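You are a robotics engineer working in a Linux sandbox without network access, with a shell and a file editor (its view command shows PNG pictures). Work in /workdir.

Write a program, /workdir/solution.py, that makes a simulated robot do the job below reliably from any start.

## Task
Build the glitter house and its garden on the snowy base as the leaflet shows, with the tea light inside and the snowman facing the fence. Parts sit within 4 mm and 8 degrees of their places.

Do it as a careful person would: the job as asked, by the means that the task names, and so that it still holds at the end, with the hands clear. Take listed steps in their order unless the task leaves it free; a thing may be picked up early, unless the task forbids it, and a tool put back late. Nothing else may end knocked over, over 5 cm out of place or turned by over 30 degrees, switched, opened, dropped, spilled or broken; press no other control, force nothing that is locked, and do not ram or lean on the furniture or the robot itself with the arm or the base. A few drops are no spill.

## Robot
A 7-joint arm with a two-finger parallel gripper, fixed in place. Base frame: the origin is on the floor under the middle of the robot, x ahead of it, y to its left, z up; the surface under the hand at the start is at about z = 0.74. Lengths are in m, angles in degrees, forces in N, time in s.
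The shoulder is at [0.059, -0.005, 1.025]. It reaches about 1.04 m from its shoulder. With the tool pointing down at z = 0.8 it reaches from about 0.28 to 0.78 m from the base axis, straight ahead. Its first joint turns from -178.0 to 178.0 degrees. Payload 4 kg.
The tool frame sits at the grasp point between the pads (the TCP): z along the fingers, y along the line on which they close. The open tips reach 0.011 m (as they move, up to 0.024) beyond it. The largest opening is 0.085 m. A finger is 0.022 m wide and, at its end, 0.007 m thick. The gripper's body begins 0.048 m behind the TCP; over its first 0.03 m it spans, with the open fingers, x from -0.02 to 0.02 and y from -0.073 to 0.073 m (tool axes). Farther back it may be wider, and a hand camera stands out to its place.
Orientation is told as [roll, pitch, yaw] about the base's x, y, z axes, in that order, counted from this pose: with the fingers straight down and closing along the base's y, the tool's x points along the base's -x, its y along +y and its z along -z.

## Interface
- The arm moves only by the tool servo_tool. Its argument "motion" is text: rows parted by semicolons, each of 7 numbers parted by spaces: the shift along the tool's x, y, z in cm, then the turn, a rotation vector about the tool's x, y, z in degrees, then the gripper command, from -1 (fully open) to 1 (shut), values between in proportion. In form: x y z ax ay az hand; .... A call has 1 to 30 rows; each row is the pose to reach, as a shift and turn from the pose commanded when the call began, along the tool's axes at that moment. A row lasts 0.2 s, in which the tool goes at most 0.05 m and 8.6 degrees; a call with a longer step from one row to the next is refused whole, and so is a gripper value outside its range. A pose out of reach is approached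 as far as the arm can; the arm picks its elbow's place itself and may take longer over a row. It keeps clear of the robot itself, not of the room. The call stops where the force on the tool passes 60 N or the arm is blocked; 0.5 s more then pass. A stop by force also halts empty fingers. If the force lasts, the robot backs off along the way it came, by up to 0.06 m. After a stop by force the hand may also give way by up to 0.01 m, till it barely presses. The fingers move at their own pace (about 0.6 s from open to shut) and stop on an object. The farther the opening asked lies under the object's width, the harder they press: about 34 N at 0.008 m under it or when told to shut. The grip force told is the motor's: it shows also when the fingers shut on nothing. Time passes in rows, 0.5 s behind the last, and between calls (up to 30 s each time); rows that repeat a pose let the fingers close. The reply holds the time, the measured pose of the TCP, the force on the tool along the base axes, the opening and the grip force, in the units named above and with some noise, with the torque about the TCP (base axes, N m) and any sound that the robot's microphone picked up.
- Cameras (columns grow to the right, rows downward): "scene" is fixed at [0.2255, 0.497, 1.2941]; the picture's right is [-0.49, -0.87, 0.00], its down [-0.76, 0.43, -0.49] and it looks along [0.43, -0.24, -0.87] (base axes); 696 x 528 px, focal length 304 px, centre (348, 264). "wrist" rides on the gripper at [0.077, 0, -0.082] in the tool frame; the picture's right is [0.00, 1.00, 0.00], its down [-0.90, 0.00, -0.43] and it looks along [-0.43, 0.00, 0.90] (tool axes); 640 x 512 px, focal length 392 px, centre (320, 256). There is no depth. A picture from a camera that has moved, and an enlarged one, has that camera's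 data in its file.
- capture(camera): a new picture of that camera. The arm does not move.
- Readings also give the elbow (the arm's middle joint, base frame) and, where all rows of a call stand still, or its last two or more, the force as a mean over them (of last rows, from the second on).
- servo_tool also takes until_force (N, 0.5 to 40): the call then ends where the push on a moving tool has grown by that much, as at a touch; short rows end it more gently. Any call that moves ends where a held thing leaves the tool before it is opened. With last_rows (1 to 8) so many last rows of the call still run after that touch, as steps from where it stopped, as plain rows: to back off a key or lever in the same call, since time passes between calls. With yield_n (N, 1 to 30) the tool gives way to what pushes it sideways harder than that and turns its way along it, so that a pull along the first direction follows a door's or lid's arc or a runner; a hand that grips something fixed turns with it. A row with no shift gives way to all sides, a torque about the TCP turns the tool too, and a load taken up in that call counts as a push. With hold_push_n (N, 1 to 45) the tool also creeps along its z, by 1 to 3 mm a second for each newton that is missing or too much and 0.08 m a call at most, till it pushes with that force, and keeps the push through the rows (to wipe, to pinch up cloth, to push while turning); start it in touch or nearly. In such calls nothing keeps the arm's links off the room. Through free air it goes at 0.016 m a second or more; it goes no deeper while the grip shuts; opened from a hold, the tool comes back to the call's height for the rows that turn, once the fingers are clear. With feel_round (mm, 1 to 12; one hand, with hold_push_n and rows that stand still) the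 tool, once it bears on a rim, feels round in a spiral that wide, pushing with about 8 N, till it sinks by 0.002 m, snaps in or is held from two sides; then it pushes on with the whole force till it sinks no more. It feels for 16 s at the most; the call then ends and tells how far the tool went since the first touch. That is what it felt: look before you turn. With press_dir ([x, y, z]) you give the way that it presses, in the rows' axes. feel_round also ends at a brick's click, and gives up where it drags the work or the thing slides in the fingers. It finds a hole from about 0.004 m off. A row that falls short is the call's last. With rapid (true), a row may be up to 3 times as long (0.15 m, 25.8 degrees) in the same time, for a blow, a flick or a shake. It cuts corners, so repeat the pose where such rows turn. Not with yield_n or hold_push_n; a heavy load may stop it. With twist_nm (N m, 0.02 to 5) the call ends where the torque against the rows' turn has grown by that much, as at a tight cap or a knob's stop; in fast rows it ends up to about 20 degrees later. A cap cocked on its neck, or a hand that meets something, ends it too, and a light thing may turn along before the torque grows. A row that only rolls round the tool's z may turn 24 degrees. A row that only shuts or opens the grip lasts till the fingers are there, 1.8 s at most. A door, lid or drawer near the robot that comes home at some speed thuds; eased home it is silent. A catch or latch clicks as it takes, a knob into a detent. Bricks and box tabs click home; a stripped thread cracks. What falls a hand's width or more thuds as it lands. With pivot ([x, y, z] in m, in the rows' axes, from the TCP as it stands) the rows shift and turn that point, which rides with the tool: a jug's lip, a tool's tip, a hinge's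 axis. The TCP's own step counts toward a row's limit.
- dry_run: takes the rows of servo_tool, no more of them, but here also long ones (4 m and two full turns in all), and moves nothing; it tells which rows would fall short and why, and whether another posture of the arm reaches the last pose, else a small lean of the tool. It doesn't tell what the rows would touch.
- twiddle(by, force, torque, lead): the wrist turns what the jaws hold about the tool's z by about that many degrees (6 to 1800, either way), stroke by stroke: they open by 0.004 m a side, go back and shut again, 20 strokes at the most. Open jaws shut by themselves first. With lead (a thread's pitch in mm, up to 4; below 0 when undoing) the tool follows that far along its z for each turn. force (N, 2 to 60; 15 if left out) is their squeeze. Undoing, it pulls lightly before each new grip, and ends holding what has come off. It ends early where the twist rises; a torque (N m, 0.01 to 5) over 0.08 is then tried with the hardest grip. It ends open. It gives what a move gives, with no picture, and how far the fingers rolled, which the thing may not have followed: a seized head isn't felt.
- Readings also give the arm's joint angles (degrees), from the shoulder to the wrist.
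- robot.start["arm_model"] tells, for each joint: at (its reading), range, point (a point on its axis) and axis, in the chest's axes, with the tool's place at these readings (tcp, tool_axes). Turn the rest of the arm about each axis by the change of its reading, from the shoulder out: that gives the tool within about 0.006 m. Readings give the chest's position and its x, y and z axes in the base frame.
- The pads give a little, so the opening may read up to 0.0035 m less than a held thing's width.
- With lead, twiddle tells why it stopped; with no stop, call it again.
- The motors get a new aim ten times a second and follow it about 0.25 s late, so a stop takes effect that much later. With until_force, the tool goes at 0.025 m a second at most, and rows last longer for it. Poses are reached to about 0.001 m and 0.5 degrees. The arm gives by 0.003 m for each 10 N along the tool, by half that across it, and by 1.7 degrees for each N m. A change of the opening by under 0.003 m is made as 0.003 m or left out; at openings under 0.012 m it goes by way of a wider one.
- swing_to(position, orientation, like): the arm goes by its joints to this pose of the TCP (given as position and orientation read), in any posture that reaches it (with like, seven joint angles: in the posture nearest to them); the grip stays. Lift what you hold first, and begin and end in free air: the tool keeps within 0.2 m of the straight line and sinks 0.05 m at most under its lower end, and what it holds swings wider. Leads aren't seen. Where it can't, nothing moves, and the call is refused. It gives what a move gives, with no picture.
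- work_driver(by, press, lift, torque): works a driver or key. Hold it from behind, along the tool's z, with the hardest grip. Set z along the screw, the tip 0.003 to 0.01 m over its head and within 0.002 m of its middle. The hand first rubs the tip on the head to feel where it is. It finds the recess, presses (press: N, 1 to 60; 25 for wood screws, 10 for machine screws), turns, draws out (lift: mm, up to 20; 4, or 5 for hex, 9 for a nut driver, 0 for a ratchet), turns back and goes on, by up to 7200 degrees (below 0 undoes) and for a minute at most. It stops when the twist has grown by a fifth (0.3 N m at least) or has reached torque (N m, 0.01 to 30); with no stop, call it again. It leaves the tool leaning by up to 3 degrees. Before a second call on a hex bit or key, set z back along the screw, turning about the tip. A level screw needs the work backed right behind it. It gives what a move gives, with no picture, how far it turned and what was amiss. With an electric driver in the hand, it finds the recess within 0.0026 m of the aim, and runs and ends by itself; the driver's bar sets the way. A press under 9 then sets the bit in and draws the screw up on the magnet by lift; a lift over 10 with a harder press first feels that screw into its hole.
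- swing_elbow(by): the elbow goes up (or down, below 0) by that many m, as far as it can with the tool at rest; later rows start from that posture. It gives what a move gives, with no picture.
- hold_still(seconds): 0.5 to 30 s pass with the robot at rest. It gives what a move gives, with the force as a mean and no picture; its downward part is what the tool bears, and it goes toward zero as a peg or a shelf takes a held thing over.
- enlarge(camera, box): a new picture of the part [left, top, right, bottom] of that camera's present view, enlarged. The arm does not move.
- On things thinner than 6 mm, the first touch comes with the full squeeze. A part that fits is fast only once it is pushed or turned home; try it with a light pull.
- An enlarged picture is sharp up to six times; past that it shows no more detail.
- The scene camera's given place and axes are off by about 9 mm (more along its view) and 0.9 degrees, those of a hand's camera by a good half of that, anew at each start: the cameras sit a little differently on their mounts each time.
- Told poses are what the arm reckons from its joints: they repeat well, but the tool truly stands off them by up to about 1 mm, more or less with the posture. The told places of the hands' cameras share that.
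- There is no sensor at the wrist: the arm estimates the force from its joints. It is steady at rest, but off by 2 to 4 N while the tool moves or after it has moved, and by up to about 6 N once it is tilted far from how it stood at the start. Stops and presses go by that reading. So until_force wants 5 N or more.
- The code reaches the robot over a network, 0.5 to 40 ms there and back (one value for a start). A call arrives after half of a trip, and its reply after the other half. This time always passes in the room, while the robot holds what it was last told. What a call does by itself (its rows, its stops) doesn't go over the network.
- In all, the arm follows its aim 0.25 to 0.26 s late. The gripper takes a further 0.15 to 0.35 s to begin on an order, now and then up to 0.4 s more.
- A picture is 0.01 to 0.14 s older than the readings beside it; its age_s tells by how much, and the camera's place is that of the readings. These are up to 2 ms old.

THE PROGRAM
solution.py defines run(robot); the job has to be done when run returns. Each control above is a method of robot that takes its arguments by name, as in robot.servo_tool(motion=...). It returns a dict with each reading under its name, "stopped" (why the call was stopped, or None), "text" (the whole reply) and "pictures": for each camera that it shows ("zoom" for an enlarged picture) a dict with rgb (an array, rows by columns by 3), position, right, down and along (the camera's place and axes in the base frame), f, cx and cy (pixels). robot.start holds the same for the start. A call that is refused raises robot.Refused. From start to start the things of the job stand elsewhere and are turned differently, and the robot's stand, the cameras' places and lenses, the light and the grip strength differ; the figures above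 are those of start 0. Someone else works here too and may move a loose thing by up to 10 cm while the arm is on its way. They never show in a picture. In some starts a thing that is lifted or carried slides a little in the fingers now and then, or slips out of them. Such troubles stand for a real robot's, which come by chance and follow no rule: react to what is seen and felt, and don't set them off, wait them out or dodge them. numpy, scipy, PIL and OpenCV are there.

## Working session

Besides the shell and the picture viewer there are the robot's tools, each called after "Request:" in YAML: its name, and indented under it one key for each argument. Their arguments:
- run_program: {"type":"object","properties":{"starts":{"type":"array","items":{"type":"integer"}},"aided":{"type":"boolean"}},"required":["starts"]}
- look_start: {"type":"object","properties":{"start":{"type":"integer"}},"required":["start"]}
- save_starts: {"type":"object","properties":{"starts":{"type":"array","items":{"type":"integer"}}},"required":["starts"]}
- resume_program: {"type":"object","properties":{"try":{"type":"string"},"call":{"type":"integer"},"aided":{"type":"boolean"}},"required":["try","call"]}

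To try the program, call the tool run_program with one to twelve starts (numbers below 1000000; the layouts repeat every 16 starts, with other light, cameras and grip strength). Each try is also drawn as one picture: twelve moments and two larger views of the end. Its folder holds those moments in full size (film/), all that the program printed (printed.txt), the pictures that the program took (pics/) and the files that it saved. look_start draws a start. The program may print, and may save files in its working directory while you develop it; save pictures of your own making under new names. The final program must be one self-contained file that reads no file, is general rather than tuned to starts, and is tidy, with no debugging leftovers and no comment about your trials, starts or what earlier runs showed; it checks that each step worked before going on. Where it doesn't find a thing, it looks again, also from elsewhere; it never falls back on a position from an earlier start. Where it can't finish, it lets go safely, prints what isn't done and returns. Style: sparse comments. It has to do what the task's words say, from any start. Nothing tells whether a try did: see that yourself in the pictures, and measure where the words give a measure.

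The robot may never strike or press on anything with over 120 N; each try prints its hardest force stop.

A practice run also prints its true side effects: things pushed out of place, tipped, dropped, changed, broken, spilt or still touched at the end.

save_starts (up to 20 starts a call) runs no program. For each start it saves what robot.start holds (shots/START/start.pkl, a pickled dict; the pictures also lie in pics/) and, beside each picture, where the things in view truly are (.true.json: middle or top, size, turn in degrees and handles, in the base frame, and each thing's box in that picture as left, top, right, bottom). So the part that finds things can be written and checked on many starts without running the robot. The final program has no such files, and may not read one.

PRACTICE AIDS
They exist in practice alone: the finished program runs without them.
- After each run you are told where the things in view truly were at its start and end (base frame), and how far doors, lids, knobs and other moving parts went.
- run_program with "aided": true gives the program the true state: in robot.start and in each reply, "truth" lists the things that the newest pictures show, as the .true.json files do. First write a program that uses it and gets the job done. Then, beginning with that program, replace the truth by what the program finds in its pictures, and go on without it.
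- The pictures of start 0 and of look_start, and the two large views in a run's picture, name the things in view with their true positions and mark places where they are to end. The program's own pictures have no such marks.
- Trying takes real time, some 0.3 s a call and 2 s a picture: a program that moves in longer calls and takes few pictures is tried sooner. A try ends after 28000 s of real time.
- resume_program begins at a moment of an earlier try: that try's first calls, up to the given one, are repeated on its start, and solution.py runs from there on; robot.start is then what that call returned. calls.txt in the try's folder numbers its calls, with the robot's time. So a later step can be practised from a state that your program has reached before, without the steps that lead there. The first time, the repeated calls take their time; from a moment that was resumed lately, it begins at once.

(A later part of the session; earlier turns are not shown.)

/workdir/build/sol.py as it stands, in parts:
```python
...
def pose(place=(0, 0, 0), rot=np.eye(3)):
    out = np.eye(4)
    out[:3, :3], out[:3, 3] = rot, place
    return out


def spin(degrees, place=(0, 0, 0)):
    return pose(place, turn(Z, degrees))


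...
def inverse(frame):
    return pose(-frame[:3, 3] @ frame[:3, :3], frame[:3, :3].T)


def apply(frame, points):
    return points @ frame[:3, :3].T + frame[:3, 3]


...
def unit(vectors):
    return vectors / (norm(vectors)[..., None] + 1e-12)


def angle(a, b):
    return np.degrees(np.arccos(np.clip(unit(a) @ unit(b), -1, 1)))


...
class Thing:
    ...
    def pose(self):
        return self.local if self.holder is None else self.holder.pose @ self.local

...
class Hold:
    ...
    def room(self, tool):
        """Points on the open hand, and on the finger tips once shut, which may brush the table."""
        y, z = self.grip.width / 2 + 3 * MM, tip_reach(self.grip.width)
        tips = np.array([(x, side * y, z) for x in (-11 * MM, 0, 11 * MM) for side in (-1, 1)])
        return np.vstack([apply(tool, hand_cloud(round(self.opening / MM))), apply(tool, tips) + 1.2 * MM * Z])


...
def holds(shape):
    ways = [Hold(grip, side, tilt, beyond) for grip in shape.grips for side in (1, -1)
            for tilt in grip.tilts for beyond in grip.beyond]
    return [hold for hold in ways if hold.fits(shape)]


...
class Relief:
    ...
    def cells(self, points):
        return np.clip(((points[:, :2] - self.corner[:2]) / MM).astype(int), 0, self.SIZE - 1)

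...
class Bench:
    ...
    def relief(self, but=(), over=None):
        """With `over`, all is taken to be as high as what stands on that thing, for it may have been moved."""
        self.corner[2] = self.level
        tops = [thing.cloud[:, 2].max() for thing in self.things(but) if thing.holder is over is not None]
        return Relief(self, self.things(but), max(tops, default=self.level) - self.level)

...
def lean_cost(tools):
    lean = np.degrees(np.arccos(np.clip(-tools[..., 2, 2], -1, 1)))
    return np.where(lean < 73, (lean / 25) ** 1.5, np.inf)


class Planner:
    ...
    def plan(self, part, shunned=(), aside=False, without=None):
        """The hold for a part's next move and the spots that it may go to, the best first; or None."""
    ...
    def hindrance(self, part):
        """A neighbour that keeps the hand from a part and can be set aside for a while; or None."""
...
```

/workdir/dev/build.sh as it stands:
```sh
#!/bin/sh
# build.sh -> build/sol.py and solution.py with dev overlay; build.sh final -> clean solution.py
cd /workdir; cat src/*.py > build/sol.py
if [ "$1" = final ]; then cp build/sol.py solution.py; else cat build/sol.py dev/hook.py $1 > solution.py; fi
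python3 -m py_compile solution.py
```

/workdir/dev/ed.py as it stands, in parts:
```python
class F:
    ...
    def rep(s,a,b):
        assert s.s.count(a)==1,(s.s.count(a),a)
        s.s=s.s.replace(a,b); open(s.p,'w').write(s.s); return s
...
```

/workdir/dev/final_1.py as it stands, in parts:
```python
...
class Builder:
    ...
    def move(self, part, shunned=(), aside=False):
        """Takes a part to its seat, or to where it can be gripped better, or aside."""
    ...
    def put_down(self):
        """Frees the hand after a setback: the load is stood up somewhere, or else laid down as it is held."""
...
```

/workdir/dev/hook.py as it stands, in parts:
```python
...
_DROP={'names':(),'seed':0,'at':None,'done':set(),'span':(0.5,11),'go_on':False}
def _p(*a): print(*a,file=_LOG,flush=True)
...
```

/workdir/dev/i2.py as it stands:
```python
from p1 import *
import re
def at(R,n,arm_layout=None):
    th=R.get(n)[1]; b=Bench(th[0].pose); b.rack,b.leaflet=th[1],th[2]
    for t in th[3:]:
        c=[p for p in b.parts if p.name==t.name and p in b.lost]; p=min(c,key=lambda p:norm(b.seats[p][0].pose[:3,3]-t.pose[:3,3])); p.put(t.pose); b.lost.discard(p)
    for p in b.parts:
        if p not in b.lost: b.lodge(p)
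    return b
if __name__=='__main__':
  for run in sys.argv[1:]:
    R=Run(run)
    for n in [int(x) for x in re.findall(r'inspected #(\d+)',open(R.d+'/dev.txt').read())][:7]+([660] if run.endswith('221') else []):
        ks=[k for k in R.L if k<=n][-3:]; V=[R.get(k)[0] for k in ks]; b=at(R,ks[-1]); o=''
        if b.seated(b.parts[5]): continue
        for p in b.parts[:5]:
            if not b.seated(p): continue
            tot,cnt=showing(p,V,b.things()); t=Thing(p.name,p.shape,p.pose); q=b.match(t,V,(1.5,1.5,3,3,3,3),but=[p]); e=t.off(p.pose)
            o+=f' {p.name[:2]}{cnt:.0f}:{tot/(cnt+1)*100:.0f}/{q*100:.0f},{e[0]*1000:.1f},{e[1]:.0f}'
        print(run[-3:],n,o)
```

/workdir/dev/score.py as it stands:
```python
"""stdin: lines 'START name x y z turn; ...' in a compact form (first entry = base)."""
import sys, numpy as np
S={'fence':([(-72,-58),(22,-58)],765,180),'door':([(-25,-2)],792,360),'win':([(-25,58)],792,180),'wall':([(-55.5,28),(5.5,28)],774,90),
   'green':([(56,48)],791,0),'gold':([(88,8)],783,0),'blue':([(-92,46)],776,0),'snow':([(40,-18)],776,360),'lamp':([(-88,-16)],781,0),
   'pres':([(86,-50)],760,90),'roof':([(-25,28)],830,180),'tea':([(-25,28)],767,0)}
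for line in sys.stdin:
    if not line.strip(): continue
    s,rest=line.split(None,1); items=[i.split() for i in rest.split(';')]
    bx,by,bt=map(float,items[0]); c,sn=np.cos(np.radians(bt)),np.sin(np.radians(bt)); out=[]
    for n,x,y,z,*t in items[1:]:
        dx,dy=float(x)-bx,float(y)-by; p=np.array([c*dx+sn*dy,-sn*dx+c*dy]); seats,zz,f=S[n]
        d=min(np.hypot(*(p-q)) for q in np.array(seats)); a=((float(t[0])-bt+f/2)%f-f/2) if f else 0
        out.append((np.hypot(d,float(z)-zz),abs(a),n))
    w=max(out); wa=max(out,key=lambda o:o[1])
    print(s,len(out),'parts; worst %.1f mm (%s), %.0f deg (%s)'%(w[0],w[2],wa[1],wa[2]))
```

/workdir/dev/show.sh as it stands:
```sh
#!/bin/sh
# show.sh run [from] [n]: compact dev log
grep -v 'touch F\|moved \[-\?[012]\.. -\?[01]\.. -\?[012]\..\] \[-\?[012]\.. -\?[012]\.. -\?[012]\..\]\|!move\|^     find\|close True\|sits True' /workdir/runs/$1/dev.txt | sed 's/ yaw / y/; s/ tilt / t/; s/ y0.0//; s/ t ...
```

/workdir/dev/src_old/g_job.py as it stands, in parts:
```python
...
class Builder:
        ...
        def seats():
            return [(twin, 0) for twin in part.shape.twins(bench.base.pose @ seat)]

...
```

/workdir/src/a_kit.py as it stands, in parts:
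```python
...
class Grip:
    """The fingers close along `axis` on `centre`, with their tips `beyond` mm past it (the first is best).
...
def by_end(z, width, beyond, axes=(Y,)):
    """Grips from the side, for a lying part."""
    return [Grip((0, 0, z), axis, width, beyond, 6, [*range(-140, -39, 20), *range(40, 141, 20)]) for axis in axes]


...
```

```bash
cd /workdir/dev; cat r1.py; echo ------; cat p3.py; echo -----; cat p2.py; echo ----; cat rl.py; echo; cat g1.py
```

```text
from i2 import *
R=Run(sys.argv[1]); n=max(k for k in R.L if k<=int(sys.argv[3])); arm,b0=scene(sys.argv[1],int(sys.argv[2])); b=at(R,n); b.top,b.clutter,b.corner=b0.top,b0.clutter,b0.corner
F=[f for f in pickle.load(open(R.d+'/finds.pkl','rb')) if f[1][-1]==n and f[4]]; p=b.parts[F[0][0]]; p.put(F[0][5]); b.lost.discard(p)
P=Planner(arm,b); rel=b.relief([p]); cnt=Counter()
for h in holds(p.shape):
    t=p.pose@h.tool
    why='axis' if abs(t[2,1])>=.75 else 'lean' if lean_cost(t)==np.inf else 'room' if rel.crowding(h.room(t))==np.inf else 'arm' if P.strain(t,h,rel)==np.inf else 'ok'
    cnt[round(h.grip.width*1000),why]+=1
print(p.name,sorted(cnt.items()))
try: h,sp=P.plan(p,[]); print('plan',h.grip.width,len(sp))
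except Setback as e: print(e)
c=rel.cells(p.middle[None])[0]; im=np.dstack([np.clip(rel.maps[0]*1800+40,0,255)]*3).astype(np.uint8)
for u in rel.cells(p.cloud): im[u[0],u[1]]=(255,60,60)
show('a.png',np.hstack([cv2.resize(im[c[0]-200:c[0]+200,c[1]-200:c[1]+200][::-1,::-1],(512,512)),draw(R.get(n)[0],b.things(),1,[p])]))
S=P.stands(p,rel); print('stands',len(S),[(c[0]*1000).round() for c in P.clearings(p,rel,7)]); B=P.beds(p,rel); print('beds',len(B),Counter(round(angle(s.pose[:3,2],Z)) for s in B),[round(angle(r[:,2],Z)) for r in p.shape.rests()])
ok=[h for h in holds(p.shape) if abs((p.pose@h.tool)[2,1])<.75 and P.strain(p.pose@h.tool,h,rel)<np.inf]
c=Counter()
for h in ok:
    for s in B:
        t=s.pose@h.tool; c[round(h.grip.width*1000),'lean' if lean_cost(t)==np.inf else 'room' if rel.crowding(h.room(t))==np.inf else 'arm' if P.strain(t,h,rel)==np.inf else 'ok']+=1
print(c)
im=np.dstack([np.clip(rel.maps[0]*1800+40,0,255)]*3).astype(np.uint8)
for u in rel.cells(b.places(step=.01)): im[u[0],u[1]]=(0,255,0)
for u in rel.cells(np.array([c[0] for c in P.clearings(p,rel,7)]+[arm.shoulder])): cv2.circle(im,(int(u[1]),int(u[0])),6,(255,0,0),-1)
show('a.png',cv2.resize(im[::-1,::-1],(800,800),interpolation=cv2.INTER_AREA))
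------
# offline: share of random lying poses on/near the base that can be picked (first move only). p3.py run layout n [names]
from p1 import *
def poses(b,p,n,rng):
    roof=b.parts[5]; rel=b.relief([p,roof] if b.seated(roof) else [p]); out=[]
    while len(out)<n:
        rest=p.shape.rests()[rng.integers(len(p.shape.rests()))]
        if p.shape.folds==24 and rest[2,2]<-.9 and rng.random()<.7: continue
        at=b.seats[p][0].pose[:3,3]+rng.normal(0,.04,3); at[2]=b.level
        A=resting(p.shape,[rest]); f=shifted(A[rng.integers(len(A))],at)
        on=(abs(apply(inverse(b.base.pose),apply(f,p.shape.middle)))[:2]<(.105,.07)).all()
        if on: f=shifted(f,BOARD*Z)
        if list(rel.rises(apply(f,p.shape.cloud)))[-1]<.001: out.append(f)
    return out
if __name__=='__main__':
    arm,b=scene(sys.argv[1],int(sys.argv[2])); P=Planner(arm,b); bad=[]
    for i,p in enumerate(b.parts):
        if len(sys.argv)<5 or any(a in p.name for a in sys.argv[4:]):
            t=time.process_time(); o=''
            for f in poses(b,p,int(sys.argv[3]),np.random.default_rng(i)):
                p.put(f)
                try: h,sp=P.plan(p,[]); o+='s' if sp[0] in b.seats[p] else 't' if sp[0].pose[2,2]>.9 else 'b'
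                except Setback: o+='X'; bad.append((i,f))
            print(f'{p.name:13s}',len(holds(p.shape)),o,o.count('X'),'%.0fs'%(time.process_time()-t),flush=True)
        p.put(b.seats[p][0].pose,b.base)
    pickle.dump(bad,open(f'/tmp/bad{sys.argv[2]}.pkl','wb'))
-----
# offline: do plans exist for all parts in all 16 layouts (true places)?
from rl import *
import types,glob
for L in range(16):
    st=pickle.load(open(f'/workdir/shots/{L}/start.pkl','rb')); arm=Arm(types.SimpleNamespace(start=st))
    T={}
    for s in [L]+[k for k in range(101,120) if k%16==L]:
        for f in glob.glob(f'/workdir/shots/{s}/pics/*.true.json'):
            for u in json.load(open(f))['things']: T[u['name'],tuple(np.round(u['centre'],2))]=u
    T=list(T.values()); N=lambda u:NAMES.get(u['name'],u['name'])
    def fr(u,sh): return spin(u['yaw'],np.array(u['centre'])-sh.middle[2]*Z)
    b=Bench(fr([u for u in T if N(u)=='base'][0],BASE)); r=[u for u in T if N(u)=='rack']
    if r: b.rack=Thing('rack',RACK,fr(r[0],RACK))
    b.top=np.array([[0,0,-1.]]); used=[]
    for p in b.parts:
        c=[u for u in T if N(u)==p.name and not any(u is x for x in used)]
        if c: used.append(c[0]); p.put(fr(c[0],p.shape)); b.lost.discard(p)
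    P=Planner(arm,b); o=''
    for p in b.parts:
        if p in b.lost: o+=' ?'
        else:
            try:
                h,sp=P.plan(p,[]); t0,t1=p.pose@h.tool,sp[0].pose@h.tool
                o+=' %s%d/%d,%d/%d'%('' if sp[0] in b.seats[p] else 'STAND',angle(t0[:3,2],-Z),arm.posture(t0)[1],angle(t1[:3,2],-Z),arm.posture(t1)[1])
            except Setback: o+=' X'
        p.put(b.seats[p][0].pose,b.base); b.lost.discard(p)
    print(L,o,flush=True)
----
import sys,time,pickle,json,os; sys.path.insert(0,'/workdir/build')
from sol import *
from PIL import Image
np.set_printoptions(precision=1,suppress=True,linewidth=200)
NAMES={'battery tea light':'tea light','picket fence':'fence','snowman figure':'snowman','model lamp post':'lamp post','tiny present':'present','red roof':'roof','snowy base':'base','wall stand':'rack'}
ALL=dict(SHAPES,base=BASE,rack=RACK,leaflet=LEAFLET)
class Run:
    def __init__(s,d):
        import glob
        s.d=sorted(glob.glob(f"/workdir/runs/{d}*"),key=len)[0]; L,m,g=pickle.load(open(s.d+'/views.pkl','rb'))
        s.L={l[0]:l for l in L}; s.P=sorted([(int(os.path.basename(f).split('_')[0]),f[:-5],json.load(open(f))) for f in glob.glob(s.d+'/pics/*_wrist.json')],key=lambda a:a[0]); s.cam=Camera(); s.cam.mount,s.cam.gain=m,g
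    def get(s,n):
        _,tool,op,things,truth=s.L[n][:5]
        k=list(s.L).index(n)+1
        _,f,p=min(s.P,key=lambda a:norm(a[2]['position']-apply(tool,CAMERA_AT))//.001+abs(s.P.index(a)-k)*1e-3); p=dict(p)
        assert norm(p['position']-apply(tool,CAMERA_AT))<.002
        p['rgb']=np.array(Image.open(f+'.png').convert('RGB'))
        return View(p,s.cam,tool,op),[Thing(a,ALL[a],b) for a,b in things],truth
def draw(v,things,sc=1,only=None):
    im=cv2.resize(np.clip(v.rgb*1.3,0,255).astype(np.uint8),None,fx=sc,fy=sc,interpolation=cv2.INTER_CUBIC)
    for t in only or things:
        p,n,c=outline(v,t,things)
        for u in v.project(apply(t.pose,p)): cv2.circle(im,tuple(((u+.5)*sc-.5).round().astype(int).tolist()),0,(255,255,0),-1)
    return im
def crop(v,im,t,sc,h=110):
    c=((v.project(t.middle)+.5)*sc).astype(int); im=cv2.copyMakeBorder(im,*[h*sc]*4,cv2.BORDER_CONSTANT); return im[c[1]:c[1]+2*h*sc,c[0]:c[0]+2*h*sc]
def show(name,im): Image.fromarray(np.clip(im,0,255).astype(np.uint8)).save('/workdir/pics/'+name)
def tile(ims,n):
    ims=list(ims); ims+=[ims[0]*0]*(-len(ims)%n); return np.vstack([np.hstack(ims[i:i+n]) for i in range(0,len(ims),n)])

from i2 import *
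R=Run(sys.argv[1]); ims=[]
for n in sys.argv[2].split(','):
  for k in [k for k in R.L if k<=int(n)][-3:]:
    v,th,tr=R.get(k); u=[u for u in tr if NAMES.get(u['name'],u['name'])==sys.argv[3]]
    if u: c=np.array(u[0]['centre']); U=u[0]
    h=int(45e-3*v.f/norm(v.eye-c)); p=v.project(c).astype(int); im=cv2.copyMakeBorder(np.clip(v.rgb*1.3,0,255),*[300]*4,cv2.BORDER_CONSTANT)[p[1]+300-h:p[1]+300+h,p[0]+300-h:p[0]+300+h]
    ims.append(cv2.resize(im,(330,330),interpolation=cv2.INTER_CUBIC))
print(U); show('a.png',tile(ims,3))
```

```bash
cd /workdir/dev; cat i2.py p1.py | head -50; sed -i "s/^try: h,sp=P.plan(p,\[\]); print('plan',h.grip.width,len(sp))/print('plan',P.plan(p,[]))/; /^except Setback as e: print(e)/d" r1.py; head -12 r1.py > r2.py; sed -i '/^S=P.stands/,$d' r2.py; python3 r2.py 025_start232 8 601
```

```text
from p1 import *
import re
def at(R,n,arm_layout=None):
    th=R.get(n)[1]; b=Bench(th[0].pose); b.rack,b.leaflet=th[1],th[2]
    for t in th[3:]:
        c=[p for p in b.parts if p.name==t.name and p in b.lost]; p=min(c,key=lambda p:norm(b.seats[p][0].pose[:3,3]-t.pose[:3,3])); p.put(t.pose); b.lost.discard(p)
    for p in b.parts:
        if p not in b.lost: b.lodge(p)
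    return b
if __name__=='__main__':
  for run in sys.argv[1:]:
    R=Run(run)
    for n in [int(x) for x in re.findall(r'inspected #(\d+)',open(R.d+'/dev.txt').read())][:7]+([660] if run.endswith('221') else []):
        ks=[k for k in R.L if k<=n][-3:]; V=[R.get(k)[0] for k in ks]; b=at(R,ks[-1]); o=''
        if b.seated(b.parts[5]): continue
        for p in b.parts[:5]:
            if not b.seated(p): continue
            tot,cnt=showing(p,V,b.things()); t=Thing(p.name,p.shape,p.pose); q=b.match(t,V,(1.5,1.5,3,3,3,3),but=[p]); e=t.off(p.pose)
            o+=f' {p.name[:2]}{cnt:.0f}:{tot/(cnt+1)*100:.0f}/{q*100:.0f},{e[0]*1000:.1f},{e[1]:.0f}'
        print(run[-3:],n,o)
from rl import *
import types
def scene(run,layout):
    R=Run(run); st=pickle.load(open(f'/workdir/shots/{layout}/start.pkl','rb')); arm=Arm(types.SimpleNamespace(start=st))
    n=[k for k,l in R.L.items() if len(l[3])==17][0]; th=R.L[n][3]; D=dict(th)
    b=Bench(D['base']); b.rack=Thing('rack',RACK,D['rack']); b.leaflet=Thing('leaflet',LEAFLET,D['leaflet'])
    V=[R.get(k)[0] for k in list(R.L)[:9]]
    for p,(a,f) in zip(b.parts,th[3:]): p.put(f); b.lost.discard(p)
    for p in b.parts: b.lodge(p)
    b.map_top(V[:6]); b.map_clutter(V)
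    return arm,b
if __name__=='__main__':
    arm,b=scene(sys.argv[1],int(sys.argv[2])); P=Planner(arm,b); rng=np.random.default_rng(1)
    for p in b.parts:
        home=p.middle; out=[]; t=time.process_time()
        for rest in p.shape.rests():
            o=''
            for k in range(int(sys.argv[3])):
                rel=b.relief([p])
                for _ in range(200):
                    at=home+(b.seats[p][0].pose[:3,3]-home)*rng.random()+rng.normal(0,.03,3); at[2]=b.level
                    A=resting(p.shape,[rest]); f=shifted(A[rng.integers(len(A))],at)
                    r=list(rel.rises(apply(f,p.shape.cloud)))[-1]
                    on=(abs(apply(inverse(b.base.pose),apply(f,p.shape.middle)))[:2]<(.1,.065)).all()
                    if on and r<.0195: f=shifted(f,BOARD*Z); break
                    if r<.001: break
                p.put(f); s='B' if on else 'T'
                for step in range(4):
                    try: h,sp=P.plan(p,[])
                    except Setback: s+='X'; break
lamp post [((6, 'lean'), 8), ((6, 'room'), 8), ((16, 'lean'), 160), ((16, 'room'), 130), ((18, 'lean'), 12), ((18, 'room'), 12)]
plan None
```

View /workdir/pics/a.png

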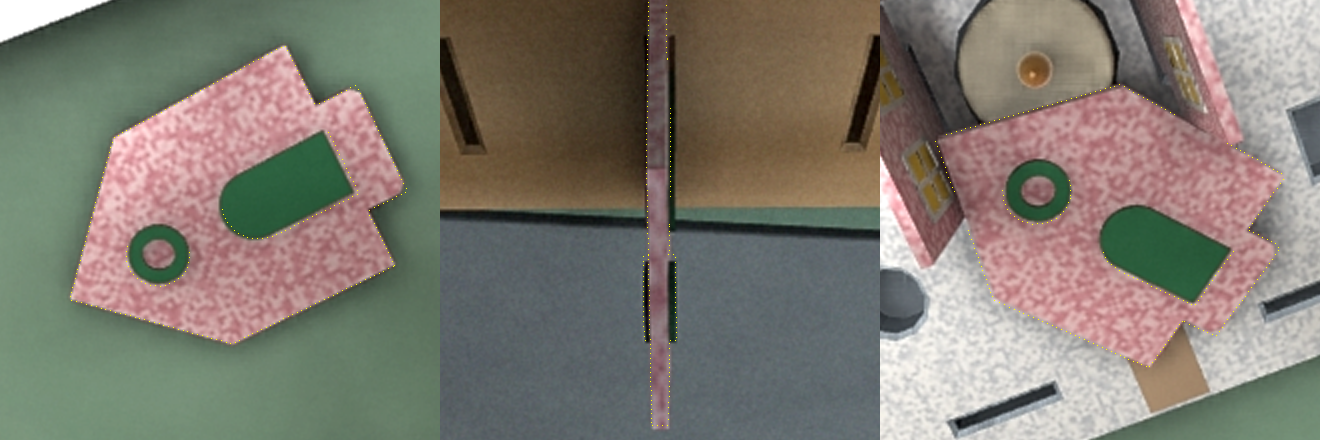

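```bash
cd /workdir/dev; sed '/^S=P.stands/,$d' r1.py > r2.py; cat r2.py | wc -l; tail -3 r2.py | cut -c1-150; python3 r2.py 025_start232 8 601; ls -la ../pics/a.png
```

```text
13
c=rel.cells(p.middle[None])[0]; im=np.dstack([np.clip(rel.maps[0]*1800+40,0,255)]*3).astype(np.uint8)
for u in rel.cells(p.cloud): im[u[0],u[1]]=(255,60,60)
show('a.png',np.hstack([cv2.resize(im[c[0]-200:c[0]+200,c[1]-200:c[1]+200][::-1,::-1],(512,512)),draw(R.get(n)[0],b.things(),1,[p])]))
lamp post [((6, 'lean'), 8), ((6, 'room'), 8), ((16, 'lean'), 160), ((16, 'room'), 130), ((18, 'lean'), 12), ((18, 'room'), 12)]
plan None
-rw-r--r-- 1 agent agent 488546 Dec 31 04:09 ../pics/a.png
```

View /workdir/pics/a.png

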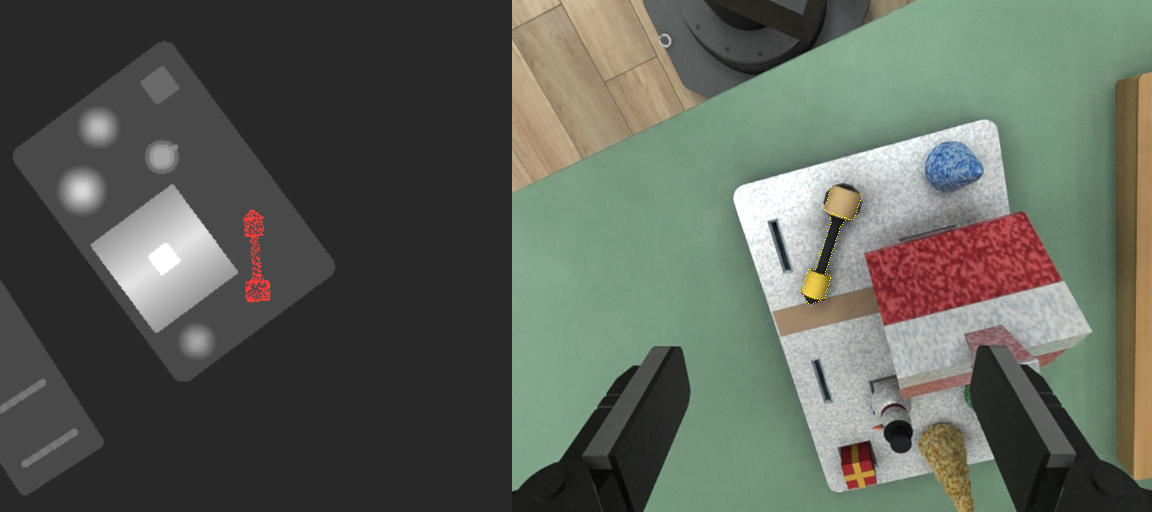

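```bash
cd /workdir/dev; python3 - <<'EOF'
s=open('p3.py').read()
s=s.replace("""                try: h,sp=P.plan(p,[]); o+='s' if sp[0] in b.seats[p] else 't' if sp[0].pose[2,2]>.9 else 'b'
                except Setback: o+='X'; bad.append((i,f))
""","""                r=P.plan(p,[])
                if r: h,sp=r; o+='s' if sp[0] in b.seats[p] else 't' if sp[0].pose[2,2]>.9 else 'b'
                elif P.hindrance(p): o+='h'
                else: o+='X'; bad.append((i,f))
""")
open('p3.py','w').write(s)
EOF
(timeout 560 python3 p3.py 025_start232 8 20 > /tmp/a.txt 2>&1 &  timeout 560 python3 p3.py 022_start230 6 20 > /tmp/b.txt 2>&1; wait); cat /tmp/a.txt /tmp/b.txt
```

```text
tea light     432 btbtttttbtbtbbbtbtbb 0 51s
window gable  614 bssbssssssssssssssss 0 6s
low wall      1296 tbtttbttttttttbbbttt 0 8s
low wall      1296 ttbttttbtbbbttbttttb 0 7s
door gable    436 ttttbtttbbttbttttttt 0 8s
roof          576 ttbbbtbbbbbbbbbbbbbb 0 48s
blue tree     80 bbtXtbbbbbbtbbbbXtbh 2 22s
gold tree     80 tbttttttttbbbtbtbtbb 0 8s
green tree    94 bttbtbbtttbbtbtbttbt 0 9s
present       1296 tbXbbbbttbtbbttbtbbb 1 31s
snowman       2694 thhbhbtbtXhtbbtbthtt 1 228s
lamp post     330 hXbtbtbtbbtbbbthhbtb 1 45s
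fence         1174 ssssbbbsbsbssbbbbbsb 0 8s
fence         1174 sbsbbbbXbbbbbbbbbssb 1 15s
tea light     432 bbtttbtbtbtbbbtbtbbt 0 43s
window gable  614 bbbbXthtbbttbttbbttb 1 13s
low wall      1296 hbtbbbbbtbttttbttttt 0 12s
low wall      1296 ttbbbtttttbtbbbtbbtt 0 9s
door gable    436 tttttttbtbttttbttbtt 0 6s
roof          576 bbtbbbttbbtbbbbbbbtt 0 40s
blue tree     80 bhbbbbtbtbbbtbbbtbbt 0 14s
gold tree     80 btbtbbbbXbbbhbbttbbt 1 16s
green tree    94 bhbhhhbhbbbhbbhXhbhb 1 30s
present       1296 tbtbbbtbbtbbbtbbbtbt 0 33s
snowman       2694 ttbtbbhbhtthbbbbbhbb 0 189s
lamp post     330 ttttbttbhtXbtbtbbtht 1 32s
fence         1174 btbbbbttbbbbbtbbbttt 0 8s
fence         1174 tttbbhbtbhbtbhbbbbhb 0 11s
```

```bash
cd /workdir/dev; python3 - <<'EOF'
from ed import F
F('a').rep("""def by_end(z, width, beyond, axes=(Y,)):
    \"\"\"Grips from the side, for a lying part.\"\"\"
    return [Grip((0, 0, z), axis, width, beyond, 6, [*range(-140, -39, 20), *range(40, 141, 20)]) for axis in axes]
""","""def by_end(z, width, axes=(Y,)):
    \"\"\"Grips from the side, for a lying part.\"\"\"
    return [Grip((0, 0, z), axis, width, [4, 1.5], 6, [*range(-130, -49, 20), *range(50, 131, 20)]) for axis in axes]
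""").rep("by_end(2, 17.5, [4])","by_end(2, 17.5)").rep("""by_body + by_end(2, 18, [4], (X, Y)) + by_end(46, 17.6, [3], axes[::2])
                 + by_end(64, 12, [3], axes[::2]))""","""by_body + by_end(2, 18, (X, Y)) + by_end(46, 17.6, axes[::2]) + by_end(64, 12, axes[::2]))""").rep("by_end(6, 18, [4]) + by_end(35, 6, [4])","by_end(6, 18) + by_end(35, 6)")
EOF
cat ed.py; grep -n by_end ../src/a_kit.py; cd ..; dev/build.sh; cd dev;  python3 r2.py 025_start232 8 601; (timeout 560 python3 p3.py 025_start232 8 20 tree snow lamp > /tmp/a.txt 2>&1 &  timeout 560 python3 p3.py 022_start230 6 20 tree snow lamp > /tmp/b.txt 2>&1; wait); cat /tmp/a.txt /tmp/b.txt
```

```text
class F:
    def __init__(s,n): import glob; s.p=glob.glob(f'/workdir/src/{n}_*.py')[0]; s.s=open(s.p).read()
    def rep(s,a,b):
        assert s.s.count(a)==1,(s.s.count(a),a)
        s.s=s.s.replace(a,b); open(s.p,'w').write(s.s); return s
    def between(s,a,b,new):
        i=s.s.index(a); j=s.s.index(b,i) if b else len(s.s); s.s=s.s[:i]+new+s.s[j:]; open(s.p,'w').write(s.s); return s
162:def by_end(z, width, axes=(Y,)):
209:    grips, edge, taper = by_end(2, 17.5), np.linspace(0, 11, 12), radius / (height - 14)
264:    return Shape(pieces, 1, by_body + by_end(2, 18, (X, Y)) + by_end(46, 17.6, axes[::2]) + by_end(64, 12, axes[::2]))
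305:                       + by_end(6, 18) + by_end(35, 6), spacing=2),
lamp post [((6, 'lean'), 12), ((6, 'room'), 12), ((16, 'lean'), 160), ((16, 'room'), 130), ((18, 'lean'), 20), ((18, 'room'), 20)]
plan None
blue tree     88 bbtXtbbbbbbtbbbbbtbh 1 29s
gold tree     84 tbttttttttbbbtbtbtbb 0 8s
green tree    98 bttbtbbtttbbtbtbttbt 0 9s
snowman       2826 thhbbhthtbbtbbtbtttt 0 138s
lamp post     354 hXbtttbtbbtbbbthhbtb 1 46s
blue tree     88 bhbbbbtbtbbbtbbbtbbt 0 24s
gold tree     84 btbtbbbbXbbbhbbttbbt 1 16s
green tree    98 bbbhbbbhbbbbbbhXbbhb 1 19s
snowman       2826 ttbttbhbhtthbbbbbhbb 0 170s
lamp post     354 ttttbttbhtXbtbttbtbt 1 29s
```

```bash
cd /workdir/dev; python3 - <<'EOF'
from ed import F
F('a').rep("[*range(-130, -49, 20), *range(50, 131, 20)]","[*range(-140, -39, 10), *range(40, 141, 10)]")
EOF
cd ..; dev/build.sh; cd dev; head -3 r1.py > /tmp/r3.py; cat >> /tmp/r3.py <<'EOF'
P=Planner(arm,b); rel=b.relief([p]); f=p.pose; level=unit(np.cross(Z,f[:3,2])); f=pose(f[:3,3],np.c_[np.cross(level,f[:3,2]),level,f[:3,2]])
print(apply(inverse(b.base.pose),apply(f,np.array([[0,0,0],[0,0,.07]])))*1000)
out=[]
for yaw in range(-30,31,15):
  for h in holds(p.shape):
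    t=f@spin(yaw)@h.tool
    if lean_cost(t)==np.inf: continue
    pts=h.room(t); c=rel.cells(pts)@(rel.SIZE,1); d=rel.maps[0].take(c)-pts[:,2]+rel.corner[2]; bad=apply(inverse(t),pts[d>0])
    out.append((len(bad),d.max()*1000,yaw,h.grip.centre[2]*1000,round(angle(t[:3,2],-Z)),bad.mean(0)*1000 if len(bad) else 0))
for o in sorted(out,key=lambda o:o[0])[:14]: print(o)
EOF
cp /tmp/r3.py r3.py; python3 r3.py 025_start232 8 601
```

```text
[[-94.8 -11.9  20.6]
 [-36.1 -49.8  24.9]]
(10, np.float64(1.5507368534762866), 0, np.float64(64.0), 36, array([-10.9,   0. ,  23.7]))
(10, np.float64(1.5507368534762866), 0, np.float64(64.0), 36, array([10.9, -0. , 23.7]))
(13, np.float64(16.62799273305049), 15, np.float64(64.0), 16, array([ -4.3, -13.8,  20.3]))
(13, np.float64(16.62799273305049), 15, np.float64(64.0), 16, array([ 4.3, 13.8, 20.3]))
(17, np.float64(20.12468806421208), 0, np.float64(64.0), 26, array([ 2.1, 25.2, -2. ]))
(17, np.float64(20.12468806421208), 0, np.float64(64.0), 26, array([ -2.1, -25.2,  -2. ]))
(20, np.float64(3.4754862274561926), 15, np.float64(64.0), 22, array([ -7.4, -17.4,  23.3]))
(20, np.float64(3.4754862274561926), 15, np.float64(64.0), 22, array([ 7.4, 17.4, 23.3]))
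(22, np.float64(33.90115268287841), 0, np.float64(6.0), 14, array([ 5.7,  6.7, 19. ]))
(22, np.float64(33.90115268287841), 0, np.float64(6.0), 14, array([-5.7, -6.7, 19. ]))
(26, np.float64(3.7591516673022296), 0, np.float64(60.0), 46, array([-10.1,  -0. ,  22.8]))
(26, np.float64(3.7591516673022296), 0, np.float64(60.0), 46, array([10.1,  0. , 22.8]))
(26, np.float64(2.8207597271723284), 0, np.float64(64.0), 46, array([-10.1,  -0. ,  22.8]))
(26, np.float64(2.8207597271723284), 0, np.float64(64.0), 46, array([10.1,  0. , 22.8]))
```

```bash
cd /workdir; cat > dev/aside.py <<'EOF'

_b2=Builder.build
def _aside(s):
    _b2(s); Builder.survey=lambda s:0
    rng=_DROP['rng']
    for k in rng.permutation([5,6,7,8,9,10,11,12,13])[:3]:
        part=s.bench.parts[k]; ok=s.planner.plan(part,aside=True); _p('ASIDE',part.name,bool(ok))
        if ok:
            try: s.move(part,aside=True)
            except s.failures as e: print('aside',part.name,e); s.put_down()
            _b2(s)
Builder.build=_aside
EOF
dev/build.sh dev/aside.py; cat dev/brief.sh
```

```text
#!/bin/sh
# brief.sh run-prefix: only the unusual lines of each run
for d in /workdir/runs/$1*/; do b=$(basename $d); echo "== $b"; /workdir/dev/show.sh $b 1 2000 | awk '/^[a-z]/{h=$0; if($0~/^(survey|end|GIVE)/||$0!~/to seat|^inspected/||$4<0.5&&$4>0||$5<0.5&&$5>0)print; next} /^   in #/{if($(NF-1)>2.5||$NF>2.5)print substr(h,1,12),$0; next} {print substr(h,1,12),$0}' | head -n ${2:-30}; done
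```

Request:
run_program:
  starts: [240,241,242,243,244,245]
  aided: true

```text
start 240: the program ran to its end; ended at 854 s after 515 calls; force stops 0; side effects: none; picture: runs/027_start240/film.png
truly, at the start (base frame, m): snowy base middle [0.491, 0.458, 0.749], turned -41.0 degrees; picket fence middle [0.192, 0.49, 0.765], turned -43.0 degrees; picket fence middle [0.223, 0.524, 0.765], turned -43.0 degrees; low wall middle [0.255, 0.557, 0.774], turned -43.0 degrees; low wall middle [0.286, 0.591, 0.774], turned -43.0 degrees; door gable middle [0.318, 0.624, 0.792], turned -43.0 degrees; window gable middle [0.349, 0.658, 0.792], turned -43.0 degrees; battery tea light middle [0.281, 0.404, 0.76], turned -148.0 degrees; green tree middle [0.489, 0.164, 0.785], turned -125.0 degrees; gold tree middle [0.663, 0.22, 0.777], turned -135.0 degrees; blue tree middle [0.357, 0.43, 0.77], turned 43.0 degrees; snowman figure middle [0.645, 0.376, 0.77], turned 165.0 degrees; model lamp post middle [0.39, 0.242, 0.775], turned -78.0 degrees; tiny present middle [0.449, 0.295, 0.754], turned 55.0 degrees; red roof middle [0.693, 0.308, 0.774], turned -54.0 degrees; wall stand middle [0.271, 0.574, 0.749], turned -43.0 degrees
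truly, at the end (base frame, m): snowy base middle [0.491, 0.458, 0.749], turned -41.0 degrees; picket fence middle [0.47, 0.399, 0.765], turned -42.0 degrees; picket fence middle [0.399, 0.462, 0.765], turned -41.0 degrees; low wall middle [0.468, 0.516, 0.774], turned -131.0 degrees; door gable middle [0.471, 0.472, 0.792], turned -41.0 degrees; green tree middle [0.565, 0.457, 0.791], turned 74.0 degrees; gold tree middle [0.563, 0.405, 0.783], turned -177.0 degrees; blue tree middle [0.453, 0.553, 0.776], turned 1.0 degrees; snowman figure middle [0.509, 0.418, 0.776], turned -40.0 degrees; model lamp post middle [0.414, 0.504, 0.781], turned -119.0 degrees; tiny present middle [0.522, 0.363, 0.76], turned 48.0 degrees; red roof middle [0.492, 0.495, 0.83], turned 138.0 degrees; glitter house leaflet middle [0.632, 0.59, 0.873], turned -45.0 degrees; wall stand middle [0.27, 0.574, 0.749], turned -43.0 degrees
The house and its garden are built.

start 241: the program ran to its end; ended at 948 s after 555 calls; force stops 0; side effects: none; picture: runs/027_start241/film.png
truly, at the start (base frame, m): snowy base middle [0.406, 0.317, 0.749], turned -136.0 degrees; picket fence middle [0.174, 0.416, 0.765], turned -57.0 degrees; picket fence middle [0.212, 0.441, 0.765], turned -57.0 degrees; low wall middle [0.251, 0.466, 0.774], turned -57.0 degrees; low wall middle [0.289, 0.491, 0.774], turned -57.0 degrees; door gable middle [0.328, 0.516, 0.792], turned -57.0 degrees; window gable middle [0.367, 0.541, 0.792], turned -57.0 degrees; battery tea light middle [0.668, 0.085, 0.76], turned 32.0 degrees; green tree middle [0.524, 0.428, 0.785], turned 0.0 degrees; gold tree middle [0.695, 0.201, 0.777], turned 126.0 degrees; blue tree middle [0.601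, 0.16, 0.77], turned 142.0 degrees; snowman figure middle [0.454, 0.172, 0.77], turned 3.0 degrees; model lamp post middle [0.511, 0.166, 0.775], turned 71.0 degrees; tiny present middle [0.568, 0.097, 0.754], turned -59.0 degrees; red roof middle [0.6, 0.267, 0.774], turned 45.0 degrees; wall stand middle [0.27, 0.478, 0.749], turned -57.0 degrees
truly, at the end (base frame, m): snowy base middle [0.406, 0.318, 0.749], turned -136.0 degrees; picket fence middle [0.351, 0.345, 0.765], turned -136.0 degrees; picket fence middle [0.419, 0.409, 0.765], turned 44.0 degrees; low wall middle [0.422, 0.294, 0.774], turned -46.0 degrees; window gable middle [0.465, 0.293, 0.793], turned -136.0 degrees; green tree middle [0.399, 0.244, 0.791], turned -19.0 degrees; gold tree middle [0.348, 0.251, 0.783], turned 19.0 degrees; blue tree middle [0.505, 0.348, 0.776], turned 141.0 degrees; snowman figure middle [0.365, 0.303, 0.776], turned -136.0 degrees; model lamp post middle [0.459, 0.39, 0.781], turned 142.0 degrees; tiny present middle [0.31, 0.295, 0.76], turned -137.0 degrees; red roof middle [0.444, 0.315, 0.83], turned -137.0 degrees; wall stand middle [0.27, 0.478, 0.749], turned -57.0 degrees; glitter house leaflet middle [0.631, 0.525, 0.873], turned -45.0 degrees
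gold tree: it slipped out of the fingers
The house and its garden are built.

start 242: the program ran to its end; ended at 909 s after 537 calls; force stops 0; side effects: none; picture: runs/027_start242/film.png
truly, at the start (base frame, m): snowy base middle [0.472, 0.418, 0.749], turned 140.0 degrees; picket fence middle [0.218, 0.471, 0.765], turned -45.0 degrees; picket fence middle [0.251, 0.504, 0.765], turned -45.0 degrees; low wall middle [0.283, 0.537, 0.774], turned -45.0 degrees; low wall middle [0.315, 0.569, 0.774], turned -45.0 degrees; door gable middle [0.347, 0.602, 0.792], turned -45.0 degrees; window gable middle [0.38, 0.635, 0.792], turned -45.0 degrees; battery tea light middle [0.34, 0.298, 0.76], turned -68.0 degrees; green tree middle [0.613, 0.334, 0.785], turned -9.0 degrees; gold tree middle [0.427, 0.285, 0.777], turned 113.0 degrees; blue tree middle [0.503, 0.14, 0.77], turned -19.0 degrees; snowman figure middle [0.438, 0.228, 0.77], turned 130.0 degrees; model lamp post middle [0.538, 0.201, 0.775], turned 115.0 degrees; tiny present middle [0.26, 0.407, 0.754], turned -23.0 degrees; red roof middle [0.753, 0.297, 0.774], turned -63.0 degrees
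truly, at the end (base frame, m): snowy base middle [0.474, 0.417, 0.749], turned 140.0 degrees; picket fence middle [0.494, 0.475, 0.765], turned 141.0 degrees; picket fence middle [0.566, 0.416, 0.765], turned -40.0 degrees; green tree middle [0.4, 0.415, 0.791], turned -64.0 degrees; gold tree middle [0.401, 0.467, 0.783], turned 150.0 degrees; blue tree middle [0.516, 0.323, 0.776], turned 1.0 degrees; snowman figure middle [0.454, 0.456, 0.776], turned 138.0 degrees; model lamp post middle [0.552, 0.373, 0.781], turned 2.0 degrees; tiny present middle [0.439, 0.51, 0.76], turned -39.0 degrees; red roof middle [0.476, 0.38, 0.83], turned -40.0 degrees; glitter house leaflet middle [0.617, 0.61, 0.873], turned -44.0 degrees; wall stand middle [0.298, 0.552, 0.749], turned -45.0 degrees
The house and its garden are built.

start 243: the program ran to its end; ended at 1110 s after 642 calls; force stops 0; side effects: none; picture: runs/027_start243/film.png
truly, at the start (base frame, m): snowy base middle [0.518, 0.397, 0.749], turned -43.0 degrees; picket fence middle [0.277, 0.4, 0.765], turned -39.0 degrees; picket fence middle [0.306, 0.436, 0.765], turned -39.0 degrees; low wall middle [0.335, 0.471, 0.774], turned -39.0 degrees; low wall middle [0.364, 0.507, 0.774], turned -39.0 degrees; door gable middle [0.394, 0.543, 0.792], turned -39.0 degrees; window gable middle [0.423, 0.578, 0.792], turned -39.0 degrees; battery tea light middle [0.351, 0.289, 0.76], turned -79.0 degrees; green tree middle [0.574, 0.088, 0.785], turned 111.0 degrees; gold tree middle [0.579, 0.005, 0.777], turned 110.0 degrees; blue tree middle [0.518, 0.188, 0.77], turned 165.0 degrees; snowman figure middle [0.515, 0.105, 0.77], turned 144.0 degrees; model lamp post middle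 [0.623, 0.052, 0.775], turned -88.0 degrees; tiny present middle [0.857, 0.269, 0.754], turned -133.0 degrees; red roof middle [0.66, 0.242, 0.774], turned -150.0 degrees; glitter house leaflet middle [0.68, 0.538, 0.873], turned -42.0 degrees
truly, at the end (base frame, m): snowy base middle [0.518, 0.397, 0.749], turned -43.0 degrees; picket fence middle [0.495, 0.339, 0.765], turned -43.0 degrees; picket fence middle [0.426, 0.403, 0.765], turned -43.0 degrees; low wall middle [0.497, 0.455, 0.774], turned -133.0 degrees; door gable middle [0.498, 0.413, 0.792], turned -43.0 degrees; green tree middle [0.592, 0.394, 0.791], turned 91.0 degrees; gold tree middle [0.588, 0.343, 0.783], turned 66.0 degrees; blue tree middle [0.482, 0.493, 0.776], turned 122.0 degrees; snowman figure middle [0.535, 0.356, 0.776], turned -43.0 degrees; model lamp post middle [0.443, 0.445, 0.781], turned 35.0 degrees; tiny present middle [0.548, 0.302, 0.76], turned 137.0 degrees; red roof middle [0.519, 0.435, 0.83], turned -43.0 degrees; glitter house leaflet middle [0.68, 0.538, 0.873], turned -42.0 degrees; wall stand middle [0.349, 0.489, 0.749], turned -39.0 degrees
low wall: it slipped out of the fingers
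The house and its garden are built.

start 244: the program ran to its end; ended at 847 s after 505 calls; force stops 0; side effects: none; picture: runs/027_start244/film.png
truly, at the start (base frame, m): snowy base middle [0.436, 0.406, 0.749], turned -47.0 degrees; picket fence middle [0.161, 0.463, 0.765], turned -58.0 degrees; picket fence middle [0.2, 0.487, 0.765], turned -58.0 degrees; low wall middle [0.239, 0.511, 0.774], turned -58.0 degrees; low wall middle [0.278, 0.536, 0.774], turned -58.0 degrees; door gable middle [0.317, 0.56, 0.792], turned -58.0 degrees; window gable middle [0.356, 0.585, 0.792], turned -58.0 degrees; battery tea light middle [0.5, 0.225, 0.76], turned -117.0 degrees; green tree middle [0.552, 0.292, 0.785], turned 155.0 degrees; gold tree middle [0.646, 0.383, 0.777], turned 43.0 degrees; blue tree middle [0.313, 0.29, 0.77], turned 110.0 degrees; snowman figure middle [0.594, 0.152, 0.77], turned 65.0 degrees; model lamp post middle [0.257, 0.378, 0.775], turned 73.0 degrees; tiny present middle [0.547, 0.094, 0.754], turned -47.0 degrees; red roof middle [0.754, 0.295, 0.774], turned 114.0 degrees; white snowman panel middle [0.674, -0.004, 0.793], turned -45.0 degrees
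truly, at the end (base frame, m): snowy base middle [0.436, 0.405, 0.749], turned -47.0 degrees; picket fence middle [0.409, 0.349, 0.765], turned -47.0 degrees; picket fence middle [0.345, 0.418, 0.765], turned -47.0 degrees; low wall middle [0.418, 0.465, 0.774], turned -137.0 degrees; door gable middle [0.418, 0.422, 0.792], turned -47.0 degrees; green tree middle [0.509, 0.397, 0.791], turned 169.0 degrees; gold tree middle [0.503, 0.347, 0.783], turned 11.0 degrees; blue tree middle [0.407, 0.504, 0.776], turned 62.0 degrees; snowman figure middle [0.45, 0.364, 0.776], turned -48.0 degrees; model lamp post middle [0.364, 0.458, 0.781], turned 41.0 degrees; tiny present middle [0.459, 0.308, 0.76], turned -46.0 degrees; red roof middle [0.439, 0.443, 0.83], turned 133.0 degrees; wall stand middle [0.258, 0.523, 0.749], turned -58.0 degrees; glitter house leaflet middle [0.636, 0.59, 0.873], turned -45.0 degrees
The house and its garden are built.

start 245: the program ran to its end; ended at 875 s after 521 calls; force stops 0; side effects: none; picture: runs/027_start245/film.png
truly, at the start (base frame, m): snowy base middle [0.479, 0.466, 0.749], turned -44.0 degrees; picket fence middle [0.237, 0.511, 0.765], turned -49.0 degrees; picket fence middle [0.271, 0.542, 0.765], turned -49.0 degrees; low wall middle [0.306, 0.572, 0.774], turned -49.0 degrees; low wall middle [0.341, 0.602, 0.774], turned -49.0 degrees; door gable middle [0.375, 0.633, 0.792], turned -49.0 degrees; window gable middle [0.41, 0.663, 0.792], turned -49.0 degrees; battery tea light middle [0.541, 0.305, 0.76], turned 130.0 degrees; green tree middle [0.516, 0.24, 0.785], turned 63.0 degrees; gold tree middle [0.429, 0.31, 0.777], turned 31.0 degrees; blue tree middle [0.751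, 0.28, 0.77], turned 170.0 degrees; snowman figure middle [0.336, 0.411, 0.77], turned 123.0 degrees; model lamp post middle [0.621, 0.274, 0.775], turned 98.0 degrees; tiny present middle [0.596, 0.088, 0.754], turned 55.0 degrees; red roof middle [0.681, 0.359, 0.774], turned 34.0 degrees; white snowman panel middle [0.71, 0.031, 0.793], turned -45.0 degrees
truly, at the end (base frame, m): snowy base middle [0.479, 0.466, 0.749], turned -44.0 degrees; picket fence middle [0.455, 0.409, 0.765], turned -44.0 degrees; picket fence middle [0.388, 0.475, 0.765], turned -44.0 degrees; door gable middle [0.46, 0.482, 0.792], turned -44.0 degrees; green tree middle [0.553, 0.462, 0.791], turned 85.0 degrees; gold tree middle [0.549, 0.411, 0.783], turned -13.0 degrees; blue tree middle [0.445, 0.564, 0.776], turned 125.0 degrees; snowman figure middle [0.496, 0.425, 0.776], turned -46.0 degrees; model lamp post middle [0.405, 0.516, 0.781], turned 24.0 degrees; tiny present middle [0.506, 0.37, 0.76], turned 136.0 degrees; red roof middle [0.481, 0.505, 0.83], turned -44.0 degrees; glitter house leaflet middle [0.667, 0.625, 0.873], turned -45.0 degrees; wall stand middle [0.323, 0.586, 0.749], turned -48.0 degrees
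The house and its garden are built.
```

```bash
cd /workdir; dev/brief.sh 027 26 | cut -c1-130
```

```text
== 027_start240
survey #19 18s mount [-2.0 3.4 -4.6] lost [] leaflet True [0.4 -0.4 0.5] y-0.2
fence #328 q 0.46 to seat [-0.1 -0.4 0.5]
fence #328 q    wiggle #345
inspected #3 ASIDE fence True
fence #364 q 0.55 to stand [0.3 0.5 0.5] y-0.5
inspected #4 ASIDE roof True
roof #412 q 0.86 to stand [-0.2 -0.2 0.5] y0.5
inspected #4 ASIDE blue tree True
blue tree #465 q 0.83 lean 10 to stand [-0.1 0.3 2.0]
end #515 sim 854s real 836ss
== 027_start241
survey #19 18s mount [-2.7 -0.1 16.6] lost [] leaflet True [0.4 0.1 -0.9] y-0.4
gold tree #1       #184 STOP stopped in row 7: the held thing left the tool; the commanded pose is  F [-2.2 -0.4 -2.3]
gold tree #1    search #205 q 0.90 at [-129 284 37] [0.4 -0.1 -0.9]
gold tree #2    load #216 s 0.50/0.52 moved [0.5 0.6 -3.9] [-0.2 -0.5 -0.0] err [-0.4 -1.5 -4.7] t0.5/0
gold tree #2    in #224 lean 1 off 3.3 0.5
snowman #290    wiggle #308
fence #368 q 0.47 to seat [0.2 -0.7 -0.9] y-0.0
fence #368 q    wiggle #386
inspected #4 ASIDE green tree True
green tree #405 q 0.48 to stand [0.5 -0.0 0.6]
inspected #4 ASIDE lamp post True
lamp post #455 q 0.76 to stand [0.4 -0.5 0.1]
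inspected #5 ASIDE blue tree True
blue tree #505 q 0.84 to stand [0.5 -0.0 0.6]
end #555 sim 948s real 891ss
== 027_start242
survey #20 18s mount [-1.2 3.0 0.9] lost [] leaflet True [1.2 -0.3 0.4] y0.3
window gable    wiggle #60
window gable       #63 STOP stopped in row 2: it sank and bears again, or is held from two sides;  F [-1.7 0.7 0.4]
window gable    feel_round #63
door gable #    wiggle #139
gold tree #1    in #214 lean 1 off 2.8 0.4
fence #343 q 0.46 to seat [0.4 -0.8 0.3] y0.5
fence #343 q    wiggle #362
inspected #3 ASIDE present True
present #380 q 0.79 to stand [0.9 -0.4 1.4] y-0.5
inspected #4 ASIDE lamp post True
lamp post #431 q 0.73 to stand [0.2 -0.6 1.3]
inspected #4 ASIDE green tree True
green tree #487 q 0.61 to stand [0.6 -1.5 1.8]
end #537 sim 909s real 876ss
== 027_start243
survey #20 19s mount [0.3 1.3 -4.2] lost [] leaflet True [0.4 -0.0 0.7] y0.1
low wall #68       #76 STOP stopped in row 20: the held thing left the tool; the commanded pose is F [0.4 0.4 -1.6]
low wall #68    search #99 q 0.67 at [-37 -21 20] [-0.2 -0.1 1.5] t90.4/90
low wall #103 q 0.65 lean 70 to stand [-0.7 -0.8 1.5] t90.4/90
blue tree #2    base? #250 [0.2 -0.2 0.7] y0.1
green tree #    load #292 s 0.82/0.82 moved [0.1 -0.1 -3.8] [0.1 -0.0 -0.0] err [0.1 -0.4 0.7] t0.3/0
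present #308    in #326 lean 30 off 2.8 0.1
snowman #333    wiggle #351
snowman #333    in #353 lean 1 off 3.4 0.4
lamp post #3    in #378 off 3.2 0.6
inspected #4 ASIDE lamp post True
lamp post #441 q 0.74 to stand [1.1 -0.1 1.6]
lamp post #4    amiss ['roof']
lamp post #4    search #504 q 0.96 at [-25 31 90] [0.0 0.4 0.7] t0.3/0
inspected #5 ASIDE gold tree True
gold tree #540 q 0.83 to stand [0.2 -1.1 1.6]
inspected #5 ASIDE green tree True
green tree #590 q 0.70 to stand [0.8 -0.5 2.1]
end #642 sim 1110s real 1029ss
== 027_start244
survey #19 18s mount [2.0 -1.8 7.4] lost [] leaflet True [-0.7 -1.6 -0.4] y0.2
fence #321 q 0.47 to seat [-0.1 -0.4 -0.5]
inspected #3 ASIDE blue tree True
blue tree #354 q 0.83 to stand [-0.3 -0.5 1.0]
blue tree #3    base? #388 [-0.5 -0.5 -0.4]
inspected #4 ASIDE present True
present #406 q 0.77 to stand [0.5 -0.0 0.6] y-0.8
present #421    wiggle #438
inspected #4 ASIDE fence True
fence #457 q 0.66 to stand [0.3 -0.9 -0.5] y0.3
end #505 sim 847s real 853ss
== 027_start245
survey #19 18s mount [-2.7 -1.6 12.3] lost [] leaflet True [-0.3 1.0 0.5] y-0.1
low wall #65    wiggle #82
present #237    wiggle #254
snowman #263    wiggle #278
fence #334 q 0.45 to seat [-0.4 0.9 0.5] y-0.3
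inspected #3 ASIDE roof True
roof #367 q 0.92 to stand [-0.9 0.4 0.5] y-0.1
inspected #4 ASIDE lamp post True
lamp post #418 q 0.80 to stand [-0.7 0.5 1.5]
inspected #4 ASIDE snowman True
snowman #470 q 0.73 to stand [-0.3 1.2 2.0] y2.1
snowman #470    load #478 s 0.62/0.62 moved [0.3 1.5 0.4] [4.7 -0.1 1.2] err [0.6 1.0 0.9] y1.8 t5.0/5
snowman #486    wiggle #504
end #521 sim 875s real 861ss
```

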